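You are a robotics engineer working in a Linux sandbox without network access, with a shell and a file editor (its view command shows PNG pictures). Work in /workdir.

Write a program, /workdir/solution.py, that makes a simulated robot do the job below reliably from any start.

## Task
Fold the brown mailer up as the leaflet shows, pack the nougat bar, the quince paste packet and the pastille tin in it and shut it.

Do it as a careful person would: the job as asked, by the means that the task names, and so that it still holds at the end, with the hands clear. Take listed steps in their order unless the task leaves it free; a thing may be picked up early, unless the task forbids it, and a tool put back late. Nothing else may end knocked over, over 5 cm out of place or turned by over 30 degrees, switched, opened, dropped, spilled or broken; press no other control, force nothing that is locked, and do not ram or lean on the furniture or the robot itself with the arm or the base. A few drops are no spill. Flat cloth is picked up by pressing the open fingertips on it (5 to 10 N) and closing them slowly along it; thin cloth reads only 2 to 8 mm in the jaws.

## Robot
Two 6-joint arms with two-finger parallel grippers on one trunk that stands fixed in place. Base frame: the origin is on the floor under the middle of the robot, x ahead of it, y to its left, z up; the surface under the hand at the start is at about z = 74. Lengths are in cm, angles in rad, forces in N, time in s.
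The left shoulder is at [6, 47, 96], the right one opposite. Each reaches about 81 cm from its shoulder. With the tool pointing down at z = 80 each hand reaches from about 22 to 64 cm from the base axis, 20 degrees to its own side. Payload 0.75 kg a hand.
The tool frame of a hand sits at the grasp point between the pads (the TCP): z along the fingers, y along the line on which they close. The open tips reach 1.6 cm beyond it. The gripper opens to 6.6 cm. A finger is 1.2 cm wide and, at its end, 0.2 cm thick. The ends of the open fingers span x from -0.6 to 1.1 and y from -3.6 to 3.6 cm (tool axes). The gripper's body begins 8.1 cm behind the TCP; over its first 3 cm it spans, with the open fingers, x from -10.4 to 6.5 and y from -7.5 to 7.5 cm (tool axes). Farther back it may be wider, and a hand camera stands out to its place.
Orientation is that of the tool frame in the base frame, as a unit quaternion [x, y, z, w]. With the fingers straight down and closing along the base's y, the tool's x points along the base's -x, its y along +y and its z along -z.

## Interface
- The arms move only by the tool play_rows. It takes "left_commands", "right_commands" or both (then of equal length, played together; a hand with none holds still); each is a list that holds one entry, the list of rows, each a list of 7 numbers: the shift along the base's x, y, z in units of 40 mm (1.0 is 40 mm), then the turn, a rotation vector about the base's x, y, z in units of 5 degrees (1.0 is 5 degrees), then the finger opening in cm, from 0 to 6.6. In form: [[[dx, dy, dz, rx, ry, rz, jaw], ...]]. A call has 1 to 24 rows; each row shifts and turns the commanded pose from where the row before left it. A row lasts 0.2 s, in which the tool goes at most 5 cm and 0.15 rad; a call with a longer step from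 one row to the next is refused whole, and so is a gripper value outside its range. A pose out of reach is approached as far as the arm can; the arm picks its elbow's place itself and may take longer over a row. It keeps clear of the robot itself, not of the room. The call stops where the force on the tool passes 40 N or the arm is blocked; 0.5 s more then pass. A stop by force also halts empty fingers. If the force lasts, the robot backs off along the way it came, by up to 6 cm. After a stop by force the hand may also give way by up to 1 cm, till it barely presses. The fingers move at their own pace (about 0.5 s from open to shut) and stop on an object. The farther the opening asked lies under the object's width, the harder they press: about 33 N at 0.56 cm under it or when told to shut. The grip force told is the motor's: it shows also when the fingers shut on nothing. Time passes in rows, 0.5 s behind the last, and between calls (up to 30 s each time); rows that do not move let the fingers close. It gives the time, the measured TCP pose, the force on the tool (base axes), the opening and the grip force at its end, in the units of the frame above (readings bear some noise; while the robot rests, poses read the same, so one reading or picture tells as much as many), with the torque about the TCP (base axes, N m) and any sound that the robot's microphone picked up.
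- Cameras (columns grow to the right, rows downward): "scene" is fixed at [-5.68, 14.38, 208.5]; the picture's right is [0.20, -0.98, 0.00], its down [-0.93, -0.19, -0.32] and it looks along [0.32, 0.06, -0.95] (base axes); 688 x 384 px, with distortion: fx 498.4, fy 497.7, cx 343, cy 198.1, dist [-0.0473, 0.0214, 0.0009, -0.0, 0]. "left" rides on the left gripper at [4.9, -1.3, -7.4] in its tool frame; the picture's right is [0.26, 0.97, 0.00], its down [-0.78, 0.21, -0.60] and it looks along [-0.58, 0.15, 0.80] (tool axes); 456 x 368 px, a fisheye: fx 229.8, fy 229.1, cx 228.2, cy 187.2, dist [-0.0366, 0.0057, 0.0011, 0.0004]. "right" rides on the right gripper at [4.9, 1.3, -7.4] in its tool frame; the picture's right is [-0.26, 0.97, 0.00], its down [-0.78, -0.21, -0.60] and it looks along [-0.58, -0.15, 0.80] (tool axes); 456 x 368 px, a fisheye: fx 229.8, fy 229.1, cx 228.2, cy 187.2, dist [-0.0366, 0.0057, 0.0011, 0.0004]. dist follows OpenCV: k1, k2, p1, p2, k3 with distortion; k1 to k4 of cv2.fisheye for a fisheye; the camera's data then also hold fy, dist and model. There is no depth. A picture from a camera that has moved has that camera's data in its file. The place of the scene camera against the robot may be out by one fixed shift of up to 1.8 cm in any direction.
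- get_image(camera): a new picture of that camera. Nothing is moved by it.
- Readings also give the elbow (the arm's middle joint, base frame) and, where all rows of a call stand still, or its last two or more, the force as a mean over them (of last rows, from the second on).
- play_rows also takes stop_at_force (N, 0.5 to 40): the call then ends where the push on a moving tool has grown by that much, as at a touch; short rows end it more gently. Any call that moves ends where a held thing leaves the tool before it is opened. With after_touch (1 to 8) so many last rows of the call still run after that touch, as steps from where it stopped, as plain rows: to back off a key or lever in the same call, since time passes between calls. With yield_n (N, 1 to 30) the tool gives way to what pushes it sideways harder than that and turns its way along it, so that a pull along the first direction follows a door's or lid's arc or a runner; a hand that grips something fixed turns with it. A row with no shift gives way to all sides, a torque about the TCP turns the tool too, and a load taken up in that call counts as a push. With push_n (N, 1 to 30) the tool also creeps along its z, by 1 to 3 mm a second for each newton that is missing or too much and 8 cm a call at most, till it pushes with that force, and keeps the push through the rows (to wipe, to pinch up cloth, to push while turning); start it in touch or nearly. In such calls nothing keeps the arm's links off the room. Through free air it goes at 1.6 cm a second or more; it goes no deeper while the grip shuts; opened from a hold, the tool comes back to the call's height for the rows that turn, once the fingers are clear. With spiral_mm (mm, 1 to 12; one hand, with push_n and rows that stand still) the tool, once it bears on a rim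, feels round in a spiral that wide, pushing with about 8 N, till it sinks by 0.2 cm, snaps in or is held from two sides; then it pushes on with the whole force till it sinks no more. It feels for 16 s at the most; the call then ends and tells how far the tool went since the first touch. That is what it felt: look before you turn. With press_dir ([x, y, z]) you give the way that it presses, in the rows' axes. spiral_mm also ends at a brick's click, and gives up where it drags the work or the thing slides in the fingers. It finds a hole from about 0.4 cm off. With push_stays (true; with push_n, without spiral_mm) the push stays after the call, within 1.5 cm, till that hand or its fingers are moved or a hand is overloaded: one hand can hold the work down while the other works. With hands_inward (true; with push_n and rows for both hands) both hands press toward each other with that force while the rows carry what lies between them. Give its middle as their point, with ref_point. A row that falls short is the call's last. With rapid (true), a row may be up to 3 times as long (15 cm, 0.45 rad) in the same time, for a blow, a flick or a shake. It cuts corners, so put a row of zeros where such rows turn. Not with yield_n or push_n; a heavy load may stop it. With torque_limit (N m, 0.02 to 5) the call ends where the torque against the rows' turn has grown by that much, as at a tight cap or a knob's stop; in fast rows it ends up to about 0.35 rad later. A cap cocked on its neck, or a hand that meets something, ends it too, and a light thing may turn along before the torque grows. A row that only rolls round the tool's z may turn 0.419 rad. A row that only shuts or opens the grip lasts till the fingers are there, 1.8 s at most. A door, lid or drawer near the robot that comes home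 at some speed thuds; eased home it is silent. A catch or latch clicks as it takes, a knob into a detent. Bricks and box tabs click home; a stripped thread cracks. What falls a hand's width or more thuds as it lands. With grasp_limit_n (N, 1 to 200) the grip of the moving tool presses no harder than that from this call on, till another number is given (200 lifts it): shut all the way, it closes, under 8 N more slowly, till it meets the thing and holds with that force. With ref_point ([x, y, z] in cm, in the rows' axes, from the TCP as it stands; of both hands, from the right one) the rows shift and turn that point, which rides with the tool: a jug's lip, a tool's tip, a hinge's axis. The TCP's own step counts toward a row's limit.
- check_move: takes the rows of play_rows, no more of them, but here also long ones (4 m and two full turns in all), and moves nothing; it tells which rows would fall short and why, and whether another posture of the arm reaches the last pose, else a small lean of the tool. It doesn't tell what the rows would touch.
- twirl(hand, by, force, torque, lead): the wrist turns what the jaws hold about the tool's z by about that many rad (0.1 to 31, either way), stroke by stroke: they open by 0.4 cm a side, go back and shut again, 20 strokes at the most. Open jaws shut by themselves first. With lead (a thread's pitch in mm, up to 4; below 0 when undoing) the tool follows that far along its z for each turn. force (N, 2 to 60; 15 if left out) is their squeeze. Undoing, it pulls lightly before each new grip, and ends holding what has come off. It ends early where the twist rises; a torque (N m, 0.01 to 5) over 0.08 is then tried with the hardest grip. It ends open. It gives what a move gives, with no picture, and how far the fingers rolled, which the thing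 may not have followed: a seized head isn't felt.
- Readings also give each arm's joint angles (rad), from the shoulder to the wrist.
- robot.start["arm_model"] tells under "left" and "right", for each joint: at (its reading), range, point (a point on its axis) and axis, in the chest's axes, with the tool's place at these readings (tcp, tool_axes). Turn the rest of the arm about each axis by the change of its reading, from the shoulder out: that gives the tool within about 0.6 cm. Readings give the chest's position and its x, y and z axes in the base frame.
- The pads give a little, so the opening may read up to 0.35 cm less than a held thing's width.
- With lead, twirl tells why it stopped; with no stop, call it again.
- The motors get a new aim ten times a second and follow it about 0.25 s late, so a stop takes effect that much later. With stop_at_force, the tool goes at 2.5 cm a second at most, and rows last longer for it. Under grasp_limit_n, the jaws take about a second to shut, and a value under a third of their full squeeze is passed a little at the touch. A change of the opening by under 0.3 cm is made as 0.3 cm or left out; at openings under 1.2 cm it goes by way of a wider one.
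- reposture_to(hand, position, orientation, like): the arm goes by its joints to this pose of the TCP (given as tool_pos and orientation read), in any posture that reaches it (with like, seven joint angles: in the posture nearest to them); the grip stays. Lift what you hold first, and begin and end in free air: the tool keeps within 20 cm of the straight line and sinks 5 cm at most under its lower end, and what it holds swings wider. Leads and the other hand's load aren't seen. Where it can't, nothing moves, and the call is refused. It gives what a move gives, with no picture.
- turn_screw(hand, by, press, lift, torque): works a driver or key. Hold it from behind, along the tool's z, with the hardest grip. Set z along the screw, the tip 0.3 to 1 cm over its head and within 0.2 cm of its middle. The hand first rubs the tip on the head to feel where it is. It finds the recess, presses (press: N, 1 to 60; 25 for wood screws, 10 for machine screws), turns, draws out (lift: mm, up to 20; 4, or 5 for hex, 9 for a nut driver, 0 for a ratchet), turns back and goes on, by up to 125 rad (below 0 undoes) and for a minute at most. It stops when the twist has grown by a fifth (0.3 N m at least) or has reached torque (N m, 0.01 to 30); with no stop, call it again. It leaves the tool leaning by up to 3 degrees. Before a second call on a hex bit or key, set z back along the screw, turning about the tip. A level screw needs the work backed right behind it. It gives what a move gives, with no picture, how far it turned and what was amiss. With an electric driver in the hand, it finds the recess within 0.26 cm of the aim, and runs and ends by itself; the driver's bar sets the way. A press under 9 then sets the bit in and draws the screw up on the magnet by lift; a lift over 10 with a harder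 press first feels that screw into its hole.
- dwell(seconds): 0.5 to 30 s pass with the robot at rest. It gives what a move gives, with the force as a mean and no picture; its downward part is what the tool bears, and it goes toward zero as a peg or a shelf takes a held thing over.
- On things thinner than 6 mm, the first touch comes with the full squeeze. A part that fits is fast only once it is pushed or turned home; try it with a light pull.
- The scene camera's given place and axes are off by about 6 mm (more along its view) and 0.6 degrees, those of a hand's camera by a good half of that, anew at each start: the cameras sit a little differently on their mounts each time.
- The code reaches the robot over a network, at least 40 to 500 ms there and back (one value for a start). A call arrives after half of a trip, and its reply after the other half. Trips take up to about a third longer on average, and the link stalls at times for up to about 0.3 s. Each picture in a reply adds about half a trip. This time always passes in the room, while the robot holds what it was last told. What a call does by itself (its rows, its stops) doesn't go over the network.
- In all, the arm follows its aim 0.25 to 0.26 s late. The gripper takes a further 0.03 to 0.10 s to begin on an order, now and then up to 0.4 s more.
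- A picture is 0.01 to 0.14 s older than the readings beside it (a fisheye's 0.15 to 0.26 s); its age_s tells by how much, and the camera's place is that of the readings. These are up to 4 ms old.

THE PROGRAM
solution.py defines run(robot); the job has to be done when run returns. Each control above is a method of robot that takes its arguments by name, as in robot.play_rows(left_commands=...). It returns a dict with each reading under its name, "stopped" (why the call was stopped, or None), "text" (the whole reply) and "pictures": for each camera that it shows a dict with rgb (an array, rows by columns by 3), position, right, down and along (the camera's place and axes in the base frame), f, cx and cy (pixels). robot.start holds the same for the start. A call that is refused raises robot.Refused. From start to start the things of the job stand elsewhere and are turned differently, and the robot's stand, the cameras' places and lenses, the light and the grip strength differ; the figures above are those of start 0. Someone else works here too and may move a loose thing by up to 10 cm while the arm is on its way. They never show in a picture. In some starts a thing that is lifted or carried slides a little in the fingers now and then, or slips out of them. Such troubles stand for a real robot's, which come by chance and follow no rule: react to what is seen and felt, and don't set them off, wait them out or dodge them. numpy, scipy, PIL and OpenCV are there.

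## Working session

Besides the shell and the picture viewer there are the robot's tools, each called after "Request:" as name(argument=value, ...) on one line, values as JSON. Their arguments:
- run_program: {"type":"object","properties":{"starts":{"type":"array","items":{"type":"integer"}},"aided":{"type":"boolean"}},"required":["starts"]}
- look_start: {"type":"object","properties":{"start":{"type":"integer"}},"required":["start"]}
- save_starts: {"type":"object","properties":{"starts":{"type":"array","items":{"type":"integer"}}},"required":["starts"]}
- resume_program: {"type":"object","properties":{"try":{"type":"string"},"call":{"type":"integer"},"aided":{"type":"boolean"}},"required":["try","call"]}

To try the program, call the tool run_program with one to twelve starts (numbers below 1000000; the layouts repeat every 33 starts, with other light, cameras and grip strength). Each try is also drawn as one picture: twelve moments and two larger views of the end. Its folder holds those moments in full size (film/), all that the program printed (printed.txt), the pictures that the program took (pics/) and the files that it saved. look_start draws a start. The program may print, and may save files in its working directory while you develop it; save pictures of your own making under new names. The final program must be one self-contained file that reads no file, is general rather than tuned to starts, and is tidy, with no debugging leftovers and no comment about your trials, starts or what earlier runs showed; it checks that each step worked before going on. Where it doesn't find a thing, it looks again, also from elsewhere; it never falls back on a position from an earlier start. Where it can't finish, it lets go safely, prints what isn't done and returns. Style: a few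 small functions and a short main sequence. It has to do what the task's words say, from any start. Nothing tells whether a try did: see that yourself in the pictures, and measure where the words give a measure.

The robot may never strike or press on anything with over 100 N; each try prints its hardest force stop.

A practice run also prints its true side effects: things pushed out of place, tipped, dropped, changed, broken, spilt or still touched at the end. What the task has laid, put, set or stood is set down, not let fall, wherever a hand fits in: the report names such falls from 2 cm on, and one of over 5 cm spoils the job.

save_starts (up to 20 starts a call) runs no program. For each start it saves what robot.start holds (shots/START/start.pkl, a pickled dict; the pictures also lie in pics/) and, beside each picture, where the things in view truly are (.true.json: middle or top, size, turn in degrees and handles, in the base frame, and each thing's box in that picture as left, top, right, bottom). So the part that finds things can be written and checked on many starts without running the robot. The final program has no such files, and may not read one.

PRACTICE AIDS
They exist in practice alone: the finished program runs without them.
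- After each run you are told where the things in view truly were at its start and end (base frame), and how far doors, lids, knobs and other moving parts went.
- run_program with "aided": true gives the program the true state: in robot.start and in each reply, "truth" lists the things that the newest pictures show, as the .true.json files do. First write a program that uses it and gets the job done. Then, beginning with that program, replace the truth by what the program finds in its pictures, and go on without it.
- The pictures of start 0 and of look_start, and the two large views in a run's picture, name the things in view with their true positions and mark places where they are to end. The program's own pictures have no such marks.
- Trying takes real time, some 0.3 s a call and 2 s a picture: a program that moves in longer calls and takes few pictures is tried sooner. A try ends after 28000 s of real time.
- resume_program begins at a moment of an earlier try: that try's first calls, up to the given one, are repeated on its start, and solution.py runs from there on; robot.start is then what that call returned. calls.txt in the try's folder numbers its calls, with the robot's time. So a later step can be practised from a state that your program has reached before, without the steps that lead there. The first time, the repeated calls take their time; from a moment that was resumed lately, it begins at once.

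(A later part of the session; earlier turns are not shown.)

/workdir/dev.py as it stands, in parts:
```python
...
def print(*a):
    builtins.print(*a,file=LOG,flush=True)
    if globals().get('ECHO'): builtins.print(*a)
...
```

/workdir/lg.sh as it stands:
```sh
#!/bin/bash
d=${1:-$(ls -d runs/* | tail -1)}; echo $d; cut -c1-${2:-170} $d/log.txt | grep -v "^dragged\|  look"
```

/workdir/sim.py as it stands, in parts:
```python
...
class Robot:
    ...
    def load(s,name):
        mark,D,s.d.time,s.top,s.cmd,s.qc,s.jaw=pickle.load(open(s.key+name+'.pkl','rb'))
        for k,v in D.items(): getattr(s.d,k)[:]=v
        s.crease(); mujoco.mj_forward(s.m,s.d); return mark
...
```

View /workdir/tmp/a.png

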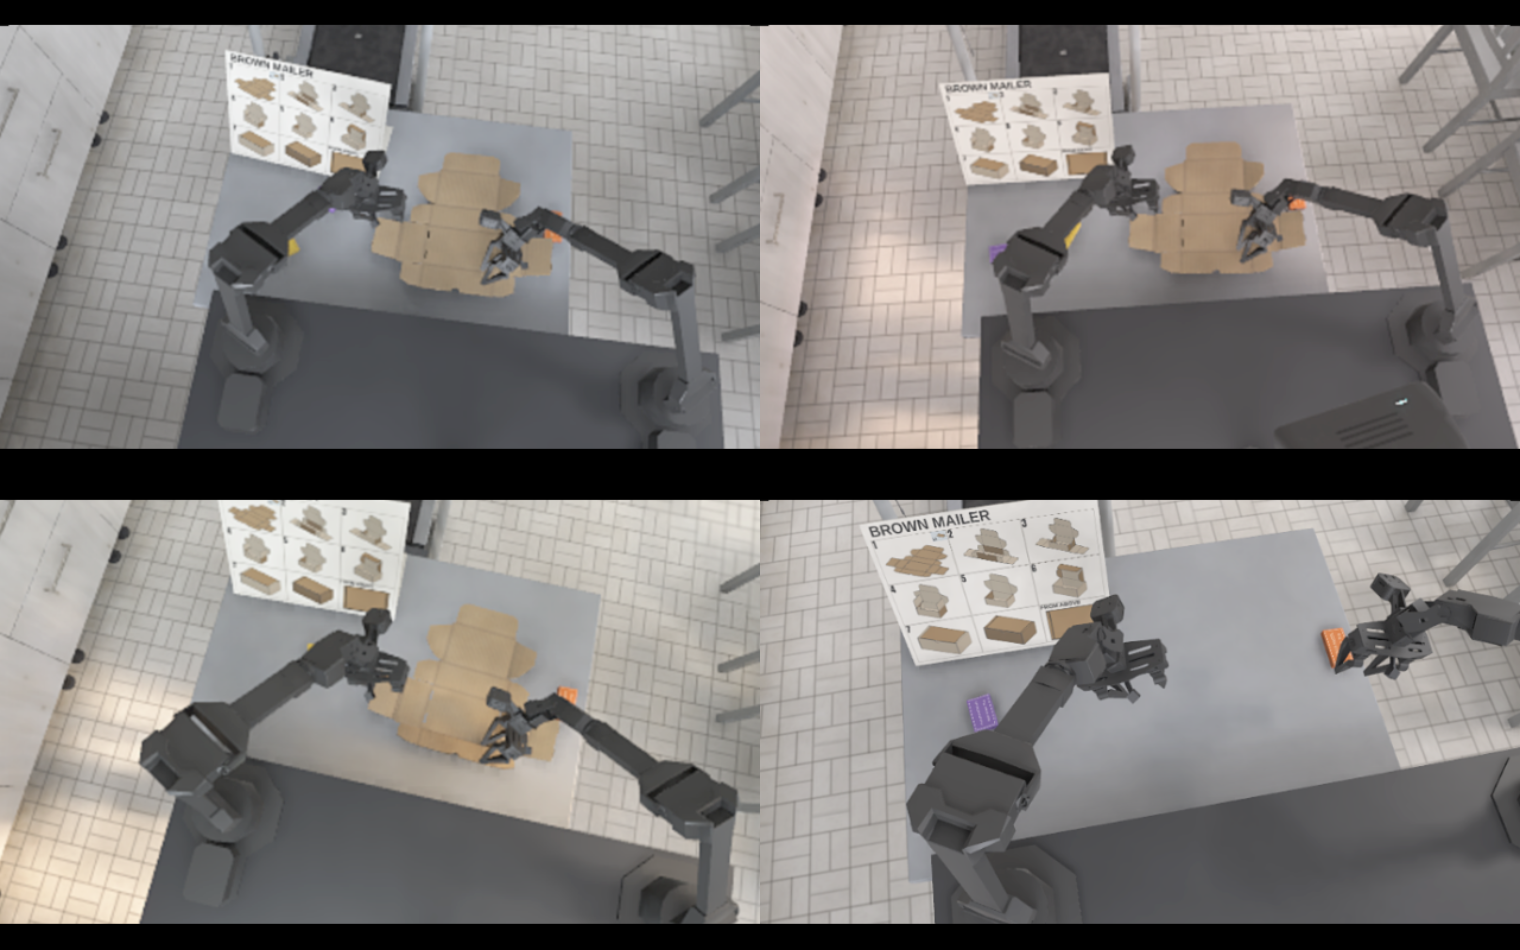

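```bash
cd /workdir && sed -n '744,790p' runs/030_start40/solution.py; for s in 26 39 40 45 61 65; do echo == $s; grep -A12 "crease front" runs/030_start$s/log.txt | cut -c1-130 | grep -v "touch\|shut jaw" | head -16; done; sed -n '143,156p' runs/041_start12/calls.txt
```

```text
def crease(b, name, *how, tries=((4, 18), (6, 21), (5, 18))):
    for forces in tries:
        print('  crease', name, forces)  #dev
        try:
            lift_edge(b, *how, *forces)
        except Failed as why:
            print(why)  #dev
        hand, (u, v), (du, dv) = how[:3]
        b.grip(hand, 6.6, grasp_limit_n=200)
        p = b.at(hand)
        b.go(hand, (None, None, None, 0 * Z), (p + (0.5 * du, 0.5 * dv, 1),), (p + (2 * du, 2 * dv, 5),),
             ((u - 2 * du, v - 2 * dv, 9), tool((-1, 0), 25) if dv == 0 else tool((-1, 0), 25, X)), free=True)
        b.see(hand)
        b.show('off', hand)  #dev
        if b.x[name] > 9:
            return
    raise Failed(f'the {name} panel could not be lifted')


def place(b):
    for _ in range(3):  #dev
        try: b.calibrate(); break  #dev
        except Failed as why: print(why)  #dev
    b.bias = b.x['pose'] - b.pose(); b.seed = int(abs(b.bias[3]) * 1e4); print('calib', b.bias, np.degrees(b.x['left joints']), np.degrees(b.x['right joints']))  #dev
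    clear_room(b)
    shift(b, FIRST)
    b.calibrate()
    b.bias = b.x['pose'] - b.pose(); print('calib', b.bias, np.degrees(b.x['left joints']), np.degrees(b.x['right joints']))  #dev
    shift(b, FIRST)


def crease_sides(b):
    crease(b, 'left inner', 'left', (22.92, 0), (1, 0), 8, 44)
    b.away('left')
    crease(b, 'right inner', 'right', (22.92, 0), (1, 0), 8, 44)
    shift(b, FIRST)
    crease(b, 'right wing', 'right', (13.9, 18.3), (1, 0), 36, 36)


def crease_front(b):
    shift(b, SECOND)
    b.away('left')
    crease(b, 'front', 'right', (6, -12.1), (0, -1), 30, 42,
           tries=b.order((12, 26, 0.8), (14, 26, 0.8), (12, 23, 0.8), (16, 28, 0.8)))


GRIP = np.array([10.2, 16.3, CARD / 2]), turn(Z, 10) @ tool((-1, 0), 90)
== 26
== 39
== 40
  crease front (12, 26, 0.8)
  look 407 [-0.08  0.08  0.49]
   top jaw 6.02 out -2.08 z 4.39 F [ 15. -13.  29.] box[-1.2  0.1 -0.5] F=41
TEXT ["right hand out of reach, approached as far as the arm can: row 1 (row 1: the arm can't take that pose from this posture; sh
  STOP None
  look 409 [-0.13  0.04  0.26]
off r e [ 1.5 -0.1 -3.7]  F=17
== front 116 195
hold l F [-12.  14.  22.]  
front 95 r e [-0.3 -0.6 -0.2]  F=88
front max 152 r e [-0.4 -0.5  0.6] F [ 3. -7. 15.]  Rfe=-23 F=145 Lfe=-23
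== 45
  crease front (12, 23, 0.8)
  look 424 [ 0.2  -0.04 -0.17]
   top jaw 6.02 out -1.98 z 4.48 F [ 10. -13.  27.]  F=41
  look 428 [ 0.04 -0.03 -0.52]
off r e [-0.2  0.2 -0.4]  F=15
== front 139 219
hold l F [-11.  12.  21.]  
front 95 r e [-0.3 -0.6 -0.3]  F=86
front max 152 r e [-0.5 -0.8  0.6] F [ 3. -8. 15.]  Rfe=-19 F=144 Lfe=-19
dwelt r e [-0.5 -0.6  0.4] F [-1. -5. 13.]  Rfe=-28 F=147 Lfe=-28
  look 1051 [ 0.05 -0.04 -0.39]
== 61
== 65
  crease front (12, 26, 0.8)
  look 395 [0.   0.12 0.43]
   top jaw 5.98 out -2.23 z 4.35 F [ 15. -14.  28.] box[-1.3  0.   0.4] F=41
  look 380 [ 0.17  0.07 -0.16]
off r e [-0.5  0.5  0.1]  F=16
== front 145 226
hold l F [-12.  16.  18.]  
front 95 r e [-0.1 -0.4 -0.5] F [14. -9.  3.]  F=90
front max 152 r e [-0.4 -0.7  0.4] F [ 1. -8. 15.]  Rfe=-23 F=145 Lfe=-23
dwelt r e [-0.3 -0.6  0.1]  Rfe=-30 Lfe=-30
  look 1007 [ 0.06 -0.01 -0.  ]
143 214.9 s get_image
144 216.7 s play_rows
145 218.6 s play_rows
146 224.0 s play_rows
147 224.2 s get_image
148 224.5 s get_image
149 224.9 s get_image
150 227.6 s play_rows
151 229.5 s play_rows
152 234.7 s play_rows
153 235.8 s play_rows
154 237.3 s play_rows
155 238.8 s play_rows
156 242.8 s play_rows
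```

```bash
cd /workdir && python - <<'E'
import pickle,numpy as np
np.set_printoptions(suppress=True,precision=1,linewidth=200)
for s,t in ((40,195),(45,219),(65,226)):
    d=pickle.load(open(f'runs/030_start{s}/views.pkl','rb'))
    print(s,[(round(l['t']),l['truth']['brown mailer']['centre'][:2],l['truth']['brown mailer']['yaw']) for l in d['shots'] if t-35<l['t']<t+12 and l['cam']=='scene'])
E
grep -h -B1 -A4 "top jaw [345]\." runs/028*/log.txt | cut -c1-150 | head -60
```

```text
40 [(169, [38.3, 1.4], -95.0), (180, [38.3, 1.4], -95.0), (195, [37.9, 0.3], -94.0), (206, [37.9, 0.3], -94.0)]
45 [(189, [38.2, 1.2], -97.0), (195, [38.6, 1.6], -94.0), (205, [38.6, 1.6], -94.0), (219, [37.8, 0.8], -97.0), (229, [37.8, 0.8], -97.0)]
65 [(194, [37.5, 0.8], -96.0), (201, [37.6, 1.5], -93.0), (211, [37.6, 1.5], -93.0), (226, [37.5, 1.1], -96.0), (237, [37.5, 1.1], -96.0)]
   shut jaw 6.25 out 0.09 z 0.05 F [15. -3. 20.]  
   top jaw 4.05 out -3.22 z 3.30 F [ 9. -3.  7.] box[-0.1 -0.4  0.3] 
  look 384 [-0.11  0.06  0.28]
off False r  
FAILED the right inner panel could not be lifted
failed r  
--
   shut jaw 6.04 out -0.03 z 0.11 F [13. -7. 17.]  
   top jaw 5.98 out -2.21 z 4.55 F [14. -6. 20.] box[ 0.1 -0.3 -1.8] Ri=45
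  look 401 [-0.09 -0.01 -0.45]
off True r  Ri=18
  crease right wing (4, 18)
  look 342 [-0.08 -0.09 -0.39]
--
   shut jaw 6.29 out -0.04 z 0.07 F [ 8. -3. 12.]  
   top jaw 5.7 out -1.42 z 3.50 F [17. -9. 21.]  Rw=39
  look 343 [-0.13 -0.09 -0.71]
off True r e [-0.1 -0.  -0.6]  Rw=15
== crease 59 90
dragged l e [-0.2 -0.6  0.1] box[ 1.  -0.   0.2] 
--
   shut jaw 6.26 out -0.16 z 0.06 F [ 7. -9. 14.] box[-0.8 -0.2 -0.8] 
   top jaw 4.03 out -3.68 z 3.11 F [ 4. -6. 15.] box[-0.6 -0.  -0.8] 
  look 440 [-0.12 -0.11 -0.58]
off False r  
  crease front (6, 22, 4)
  look 379 [-0.11 -0.11 -0.6 ]
--
   shut jaw 6.32 out 0.26 z 0.06 F [ 2. -7. 12.]  
   top jaw 3.81 out -3.74 z 2.87 F [ 2. -6. 16.]  
  look 374 [-0.1  -0.1  -0.59]
off False r e [ 0.1 -0.1 -0.4]  
  crease front (11, 26, 0)
  look 342 [-0.11 -0.14 -0.48]
--
   shut jaw 6.2 out -0.23 z 0.03 F [ 7. -7. 10.] box[ 0.   1.2 -0.4] 
   top jaw 5.94 out -2.23 z 4.32 F [ 13. -14.  24.] box[0.2 1.3 0.6] Li=45
  look 359 [-0.01 -0.06  0.88]
off True l  Li=18
  crease right inner (4, 18)
  look 322 [-0.13  0.11  0.16]
--
   shut jaw 6.12 out -0.10 z 0.13 F [13. -2. 18.]  
   top jaw 5.89 out -2.23 z 4.64 F [14. -4. 21.]  Ri=46
  look 381 [-0.17  0.09  0.18]
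off True r  Ri=18
  crease right wing (4, 18)
  look 340 [-0.08 -0.04  0.39]
--
   shut jaw 6.3 out -0.04 z 0.16 F [ 8. -1. 13.]  
   top jaw 5.19 out -1.38 z 3.41 F [18. -7. 21.]  Rw=37
  look 331 [-0.15 -0.08 -0.34]
off False r e [ 0.1 -0.  -0.5]  Rw=14
== crease 60 83
dragged l F [  5. -11.  14.] box[1.1 0.2 2.7] 
--
   shut jaw 6.24 out -0.07 z 0.18 F [ 5. -8. 11.] box[-0.8  0.  -0.5] 
   top jaw 3.98 out -3.68 z 3.22 F [ 3. -7. 19.] box[-0.9  0.1 -1.5] 
  look 428 [-0.04  0.08  0.03]
off False r e [-0.1  0.2 -0.4]  
```

```bash
cd /workdir && for s in 40 45 65; do ./lg.sh runs/030_start$s 150 | sed -n '/== front/,$p' | head -24; done; sed -n '/^def fold_front/,/^GRIP/p;/^def fold_back/,/^def fold_ears/p' runs/030_start40/solution.py | head -90
```

```text
== front 116 195
hold l F [-12.  14.  22.]  
front 95 r e [-0.3 -0.6 -0.2]  F=88
front max 152 r e [-0.4 -0.5  0.6] F [ 3. -7. 15.]  Rfe=-23 F=145 Lfe=-23
dwelt r e [-0.3 -0.4  0.4]  Rfe=-30 Lfe=-30
out r e [-0.4  0.   0.1]  Rfe=-14 F=88 Lfe=-14
== back 132 234
hold l F [-19.  12.  24.]  F=80
under r F [  8. -16.   5.] box[ 0.1 -0.3 -1.6] Rw=25
pinch r  Rw=38
back max r  B=134 Rw=-16 lid=-82
dwelt r  Rbe=-3 lid=-84
out r e [0.3 0.2 0.5]  B=72 Rw=-2 lid=-47
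== rears 157 287
hold l F [-9. 12. 22.]  
ear r box[-0.1 -1.  -0.1] Ri=14 Rbe=165 B=67
ear r e [ 0.5  0.3 -0.5] box[-0.1 -1.  -0.1] Rfe=160 F=75 Rbe=86
out r  Rfe=83
== rwall 170 316
nudge r  F=92
nudged r  F=88
swung r  Ro=64 Rt=9 Ri=34
under r  Ro=28 Rt=1 Ri=20
pushed r e [ 0.7  0.2 -0.5] F [14. -7.  6.]  Rfe=105 Ro=91 F=85 Rbe=93
== front 139 219
hold l F [-11.  12.  21.]  
front 95 r e [-0.3 -0.6 -0.3]  F=86
front max 152 r e [-0.5 -0.8  0.6] F [ 3. -8. 15.]  Rfe=-19 F=144 Lfe=-19
dwelt r e [-0.5 -0.6  0.4] F [-1. -5. 13.]  Rfe=-28 F=147 Lfe=-28
out r  Rfe=-13 F=88 Lfe=-13
== back 155 256
hold l e [0.1 0.  0.4] F [-10.  10.  22.]  F=81
under r  Rw=24
pinch r e [-0.3 -0.1  0.5]  B=3 Rw=38
back max r e [-0.2 -0.2  0.4] box[0.3 0.1 1.5] B=134 Rw=-17 lid=-80
dwelt r e [-0.2 -0.4  0.2] box[0.3 0.1 1.5] Rbe=-3 lid=-83
TEXT ['heard: thud']
out r e [0.3 0.3 0.5]  B=72 Rw=-2 lid=-46
== rears 180 306
hold l e [ 0.1 -0.   0.4] F [-11.  15.  22.]  
ear r  Rbe=172 B=67
ear r e [ 0.4  0.1 -0.6]  Rbe=89 Rfe=172 F=67
out r  Rfe=89 F=71
== rwall 193 334
nudge r  F=92
nudged r  F=88
swung r e [ 0.2  0.1 -0.5]  Ro=64 Rt=8 Ri=32
under r  Ro=28 Rt=1 Ri=19
== front 145 226
hold l F [-12.  16.  18.]  
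front 95 r e [-0.1 -0.4 -0.5] F [14. -9.  3.]  F=90
front max 152 r e [-0.4 -0.7  0.4] F [ 1. -8. 15.]  Rfe=-23 F=145 Lfe=-23
dwelt r e [-0.3 -0.6  0.1]  Rfe=-30 Lfe=-30
out r  Rfe=-14 F=88 Lfe=-14
== back 161 264
hold l F [-20.  16.  23.]  F=80
under r F [  9. -15.   3.]  Rw=28
pinch r  B=4 Rw=39
back max r e [-0.1 -0.4  0.4] box[ 0.3 -0.1  4.9] B=133 Rw=-19 lid=-82
dwelt r e [-0.2 -0.6  0.1] box[ 0.3 -0.1  4.9] lid=-86
out r e [0.2 0.1 0.4]  B=72 Rw=-2 lid=-44
== rears 186 315
hold l F [-5.  7. 20.]  
ear r box[-0.  -0.5  0.1] Rbe=167 B=68
TEXT ["right hand out of reach, approached as far as the arm can: row 1 (row 1: the arm would meet the robot's body; short by 0.8 cm and 0.017 rad)"]
  STOP None
ear r F [12.  3. 16.] box[-0.  -0.5  0.1] Ri=14 Rbe=87
FAILED a move was stopped: stopped in row 5 (right hand): the force on the tool passed its limit at 60 N (the readings are from after the stop); the c
failed r box[-0.5 -1.1  0.1] F=67
time 339.3
def fold_front(b):
    b.hold('left', -1, 2.3, tool((-1, 0), 36), 20)
    b.show('hold', 'left', False)  #dev

    def behind(a):
        r, low, tilt, jaw = ramp(a, (8, 6.1, 0.3, 8, 6.6), (20, 6.1, 1.2, 8, 6.6), (45, 6.2, 1.3, 8, 6.6), (70, 5.6, 0.3, 10, 5), (110, 5, 0, 15, 3))
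        p = polar(r, a) + polar(CARD / 2, a - 90) - (0, low)
        return finger((3.5, -5.65 - p[0], p[1] + CARD / 2), turn(Y, 27) @ tool((0, 1), tilt, X), jaw, -Y)

    p, R, jaw = behind(8)
    b.fly('right', (p + (0, -1.1, 7), R, jaw), (p + (0, -1.1, 1.5),))
    b.go('right', (p - 1.1 * Y,), *map(behind, np.linspace(8, 95, 8)), step=1.2)
    b.show('front 95', 'right', peek=True)  #dev
    top = b.pick(152, 156)
    b.go('right', *map(behind, np.linspace(95, top, 6)), (None, None, None, (0, 2, -4)), step=1, rest=3, may_stop=True)
    b.show(f'front max {top}', 'right', peek=True)  #dev
    b.wait(14)
    b.show('dwelt', 'right', False, peek=True)  #dev
    b.go('right', (None, None, None, 0 * Z), *map(behind, (130, 105, 80)), step=2)
    b.away(*HANDS, by=(2, 0, 9))
    b.see(*HANDS)
    b.show('out', 'right')  #dev


def fold_back(b):
def fold_back(b):
    """Carry the lid forward by its wing, which folds the back wall."""
    """Carry the lid forward by its wing, which folds the back wall."""
    b.hold('left', -3, -2.2, tool((-0.6, 1), 15, Y), 22)
    b.hold('left', -3, -2.2, tool((-0.6, 1), 15, Y), 22)
    b.show('hold', 'left', False)  #dev
    b.show('hold', 'left', False)  #dev
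    b.see('right')
    b.see('right')
    take_wing(b)
    take_wing(b)


    def carried(back, lid, wing):
    def carried(back, lid, wing):
        return riding('right wing', *GRIP, {'back': back, 'lid': lid, 'right wing': wing})
        return riding('right wing', *GRIP, {'back': back, 'lid': lid, 'right wing': wing})


    b.go('right', *[carried(a, *ramp(a, (0, 0, 40), (50, 0, 25), (72, 0, 18), (136, -82, -15))) for a in np.linspace(0, 136, 14)],
    b.go('right', *[carried(a, *ramp(a, (0, 0, 40), (50, 0, 25), (72, 0, 18), (136, -82, -15))) for a in np.linspace(0, 136, 14)],
         (None, None, None, (0, -2, -6)), step=1.5, rest=3, may_stop=True)
         (None, None, None, (0, -2, -6)), step=1.5, rest=3, may_stop=True)
    b.show('back max', 'right', peek=True)  #dev
    b.show('back max', 'right', peek=True)  #dev
    b.wait(12)
    b.wait(12)
    b.show('dwelt', 'right', False, peek=True)  #dev
    b.show('dwelt', 'right', False, peek=True)  #dev
    b.go('right', (*carried(120, -76, -15), None, 0 * Z), carried(100, -66, -12), carried(80, -50, -8), step=2)
    b.go('right', (*carried(120, -76, -15), None, 0 * Z), carried(100, -66, -12), carried(80, -50, -8), step=2)
    let_go(b, 'right', 4.5)
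    let_go(b, 'right', 4.5)
    b.away(*HANDS, by=(2, 0, 8))
    b.away(*HANDS, by=(2, 0, 8))
    b.see(*HANDS)
    b.see(*HANDS)
    b.show('out', 'right')  #dev
    b.show('out', 'right')  #dev




def fold_ear(b, hand, w):
def fold_ear(b, hand, w):
    """Sweep an ear inward with the shut fingers; w is 1 at the back and -1 at the front."""
    """Sweep an ear inward with the shut fingers; w is 1 at the back and -1 at the front."""
    def behind(a):
    def behind(a):
        p = polar(3.6, a) + polar(0.7 if a < 60 else 0.35, a - 90)
        p = polar(3.6, a) + polar(0.7 if a < 60 else 0.35, a - 90)
        z, = ramp(a, (30, 1.6), (80, 2.2), (160, 1.3))
        z, = ramp(a, (30, 1.6), (80, 2.2), (160, 1.3))
        return (9 + p[0], w * (5.65 - p[1]), z), tool((-1, 0.32 + 0.12 * w), 47 + 3 * w), 0
        return (9 + p[0], w * (5.65 - p[1]), z), tool((-1, 0.32 + 0.12 * w), 47 + 3 * w), 0


    wall = 'back' if w > 0 else 'front'
    wall = 'back' if w > 0 else 'front'
    v = w * (8 + 4 / np.tan(np.radians(b.x[wall] - 4)) - 0.09 * min(0, b.x[f'{hand} {wall} ear']))
    v = w * (8 + 4 / np.tan(np.radians(b.x[wall] - 4)) - 0.09 * min(0, b.x[f'{hand} {wall} ear']))
    b.fly(hand, ((19, v, 7), *behind(0)[1:]), ((16.5, v, 2),))
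    b.fly(hand, ((19, v, 7), *behind(0)[1:]), ((16.5, v, 2),))
    b.go(hand, ((12.6, v, 1.6),), *map(behind, np.linspace(0, 170, 15)), step=1.5, rest=1, may_stop=True)
    b.go(hand, ((12.6, v, 1.6),), *map(behind, np.linspace(0, 170, 15)), step=1.5, rest=1, may_stop=True)
```

```bash
cd /workdir && for s in 0 2 3 5 6 8 9 11 12 13 14 15; do echo "=== $s"; ./lg.sh runs/041_start$s 120 | sed -n '1,/== front/p' | grep -v "^calib\|^out\|^runs\|^== \|^-- .* 0 \|shut jaw\|not far\|^gripped 4\|^set True" | sed 's/^   top \(.*\) out.* \([LR][iw]=[0-9]*\)$/ok \1 \2/; s/^  good .*/good/; s/^  drag.*/drag/' | tr '\n' ';' | cut -c1-900; echo; done
```

```text
=== 0
good;drag;ok 5 20 jaw 6.12 Li=45;  STOP stopped in row 8 (right hand): the force on the tool passed its limit at 40 N (the reading;fault r  ;crease the right flap: a move was stopped: stopped in row 8 (right hand): the force on the tool passed its limit at 40 N;-- crease the right flap 1 128;ok 6 21 jaw 6.12 Ri=47;ok 4 18 jaw 5.28 Rw=38;TEXT ["right hand out of reach, approached as far as the arm can: row 1 (row 1: the arm can't take that pose from this p;  STOP out of reach;

=== 2
good;drag;ok 5 20 jaw 6.0 Li=45;  STOP stopped in row 2 (right hand): the force on the tool passed its limit at 40 N (the reading;fault r  ;crease the right flap: a move was stopped: stopped in row 2 (right hand): the force on the tool passed its limit at 40 N;-- crease the right flap 1 131;   top 6 21 jaw 4.14 out -2.90 z 3.47 F [ 9. -3.  5.]  ;-- crease the right flap 2 150;ok 4 18 jaw 5.8 Ri=44;ok 4 18 jaw 5.91 Rw=41;

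=== 3
good;drag;ok 5 20 jaw 5.98 Li=45;  STOP stopped in row 8 (right hand): the force on the tool passed its limit at 40 N (the reading;fault r  ;crease the right flap: a move was stopped: stopped in row 8 (right hand): the force on the tool passed its limit at 40 N;-- crease the right flap 1 143;ok 6 21 jaw 5.95 Ri=45;ok 4 18 jaw 5.86 Rw=42;TEXT ["right hand out of reach, approached as far as the arm can: row 1 (row 1: the arm can't take that pose from this p;  STOP out of reach;

=== 5
good;gripped 0.0 r  ;set False [25.8, -14.8, 74.8] [ 48.5  -23.    74.55] r  ;the quince paste packet is not in the fingers;good;drag;drag;ok 5 20 jaw 5.98 Li=46;ok 5 20 jaw 5.63 Ri=44;ok 4 18 jaw 5.21 Rw=38;TEXT ["right hand out of reach, approached as far as the arm can: row 1 (row 1: the arm can't take that pose from this p;  STOP out of reach;

=== 6
good;good;drag;ok 5 20 jaw 5.89 Li=46;  STOP stopped in row 8 (right hand): the force on the tool passed its limit at 40 N (the reading;fault r  ;crease the right flap: a move was stopped: stopped in row 8 (right hand): the force on the tool passed its limit at 40 N;-- crease the right flap 1 133;   top 6 21 jaw 3.97 out -3.05 z 3.22 F [13. -2.  9.]  ;-- crease the right flap 2 155;   top 4 18 jaw 3.82 out -2.70 z 3.18 F [11. -3.  8.]  ;-- crease the right flap 3 177;ok 5 20 jaw 5.57 Ri=44;ok 4 18 jaw 5.42 Rw=39;

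=== 8
good;drag;ok 5 20 jaw 6.09 Li=46;ok 5 20 jaw 5.87 Ri=44;ok 4 18 jaw 5.58 Rw=41;

=== 9
drag;ok 5 20 jaw 6.14 Li=47;   top 5 20 jaw 4.03 out -2.97 z 3.32 F [10. -4.  9.]  ;-- crease the right flap 1 104;drag;ok 6 21 jaw 5.67 Ri=44;ok 4 18 jaw 5.3 Rw=38;

=== 11
good;  STOP stopped in row 4 (right hand): the held thing left the tool; the commanded pose is now the;set False [42.1, -17.0, 74.8] [ 48.5  -23.    74.55] r  ;the quince paste packet is not in the fingers;good;drag;drag;ok 5 20 jaw 6.02 Li=46;  STOP stopped in row 8 (right hand): the force on the tool passed its limit at 40 N (the reading;fault r  ;crease the right flap: a move was stopped: stopped in row 8 (right hand): the force on the tool passed its limit at 40 N;-- crease the right flap 1 141;  STOP stopped in row 3 (right hand): the force on the tool passed its limit at 40 N (the reading;fault r box[-0.2 -0.5 -0.1] ;crease the right flap: a move was stopped: stopped in row 3 (right hand): the force on the tool passed its limit at 40 N;-- crease the right flap 2 154;drag;  STOP stopped in row 8 (right hand): the force on the tool passed its limit at 40 N (the reading;fault r  ;crea

=== 12
good;gripped 0.0 r e [ 0.4 -0.1 -0.3]  ;set False [40.2, -18.9, 74.8] [ 48.5  -23.    74.55] r F [-14.  12.  -2.]  ;the quince paste packet is not in the fingers;good;drag;ok 5 20 jaw 6.04 Li=45;drag;ok 5 20 jaw 6.06 Ri=46;ok 4 18 jaw 5.42 Rw=39;

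=== 13
good;drag;drag;ok 5 20 jaw 5.64 Li=45;  STOP stopped in row 23 (right hand): the force on the tool passed its limit at 40 N (the readin;ok 5 20 jaw 6.02 Ri=40;ok 4 18 jaw 5.8 Rw=41;

=== 14
good;drag;ok 5 20 jaw 6.02 Li=45;ok 5 20 jaw 5.94 Ri=45;ok 4 18 jaw 5.21 Rw=38;

=== 15
good;drag;drag;drag;ok 5 20 jaw 5.75 Li=45;ok 5 20 jaw 5.75 Ri=45;ok 4 18 jaw 5.5 Rw=39;
```

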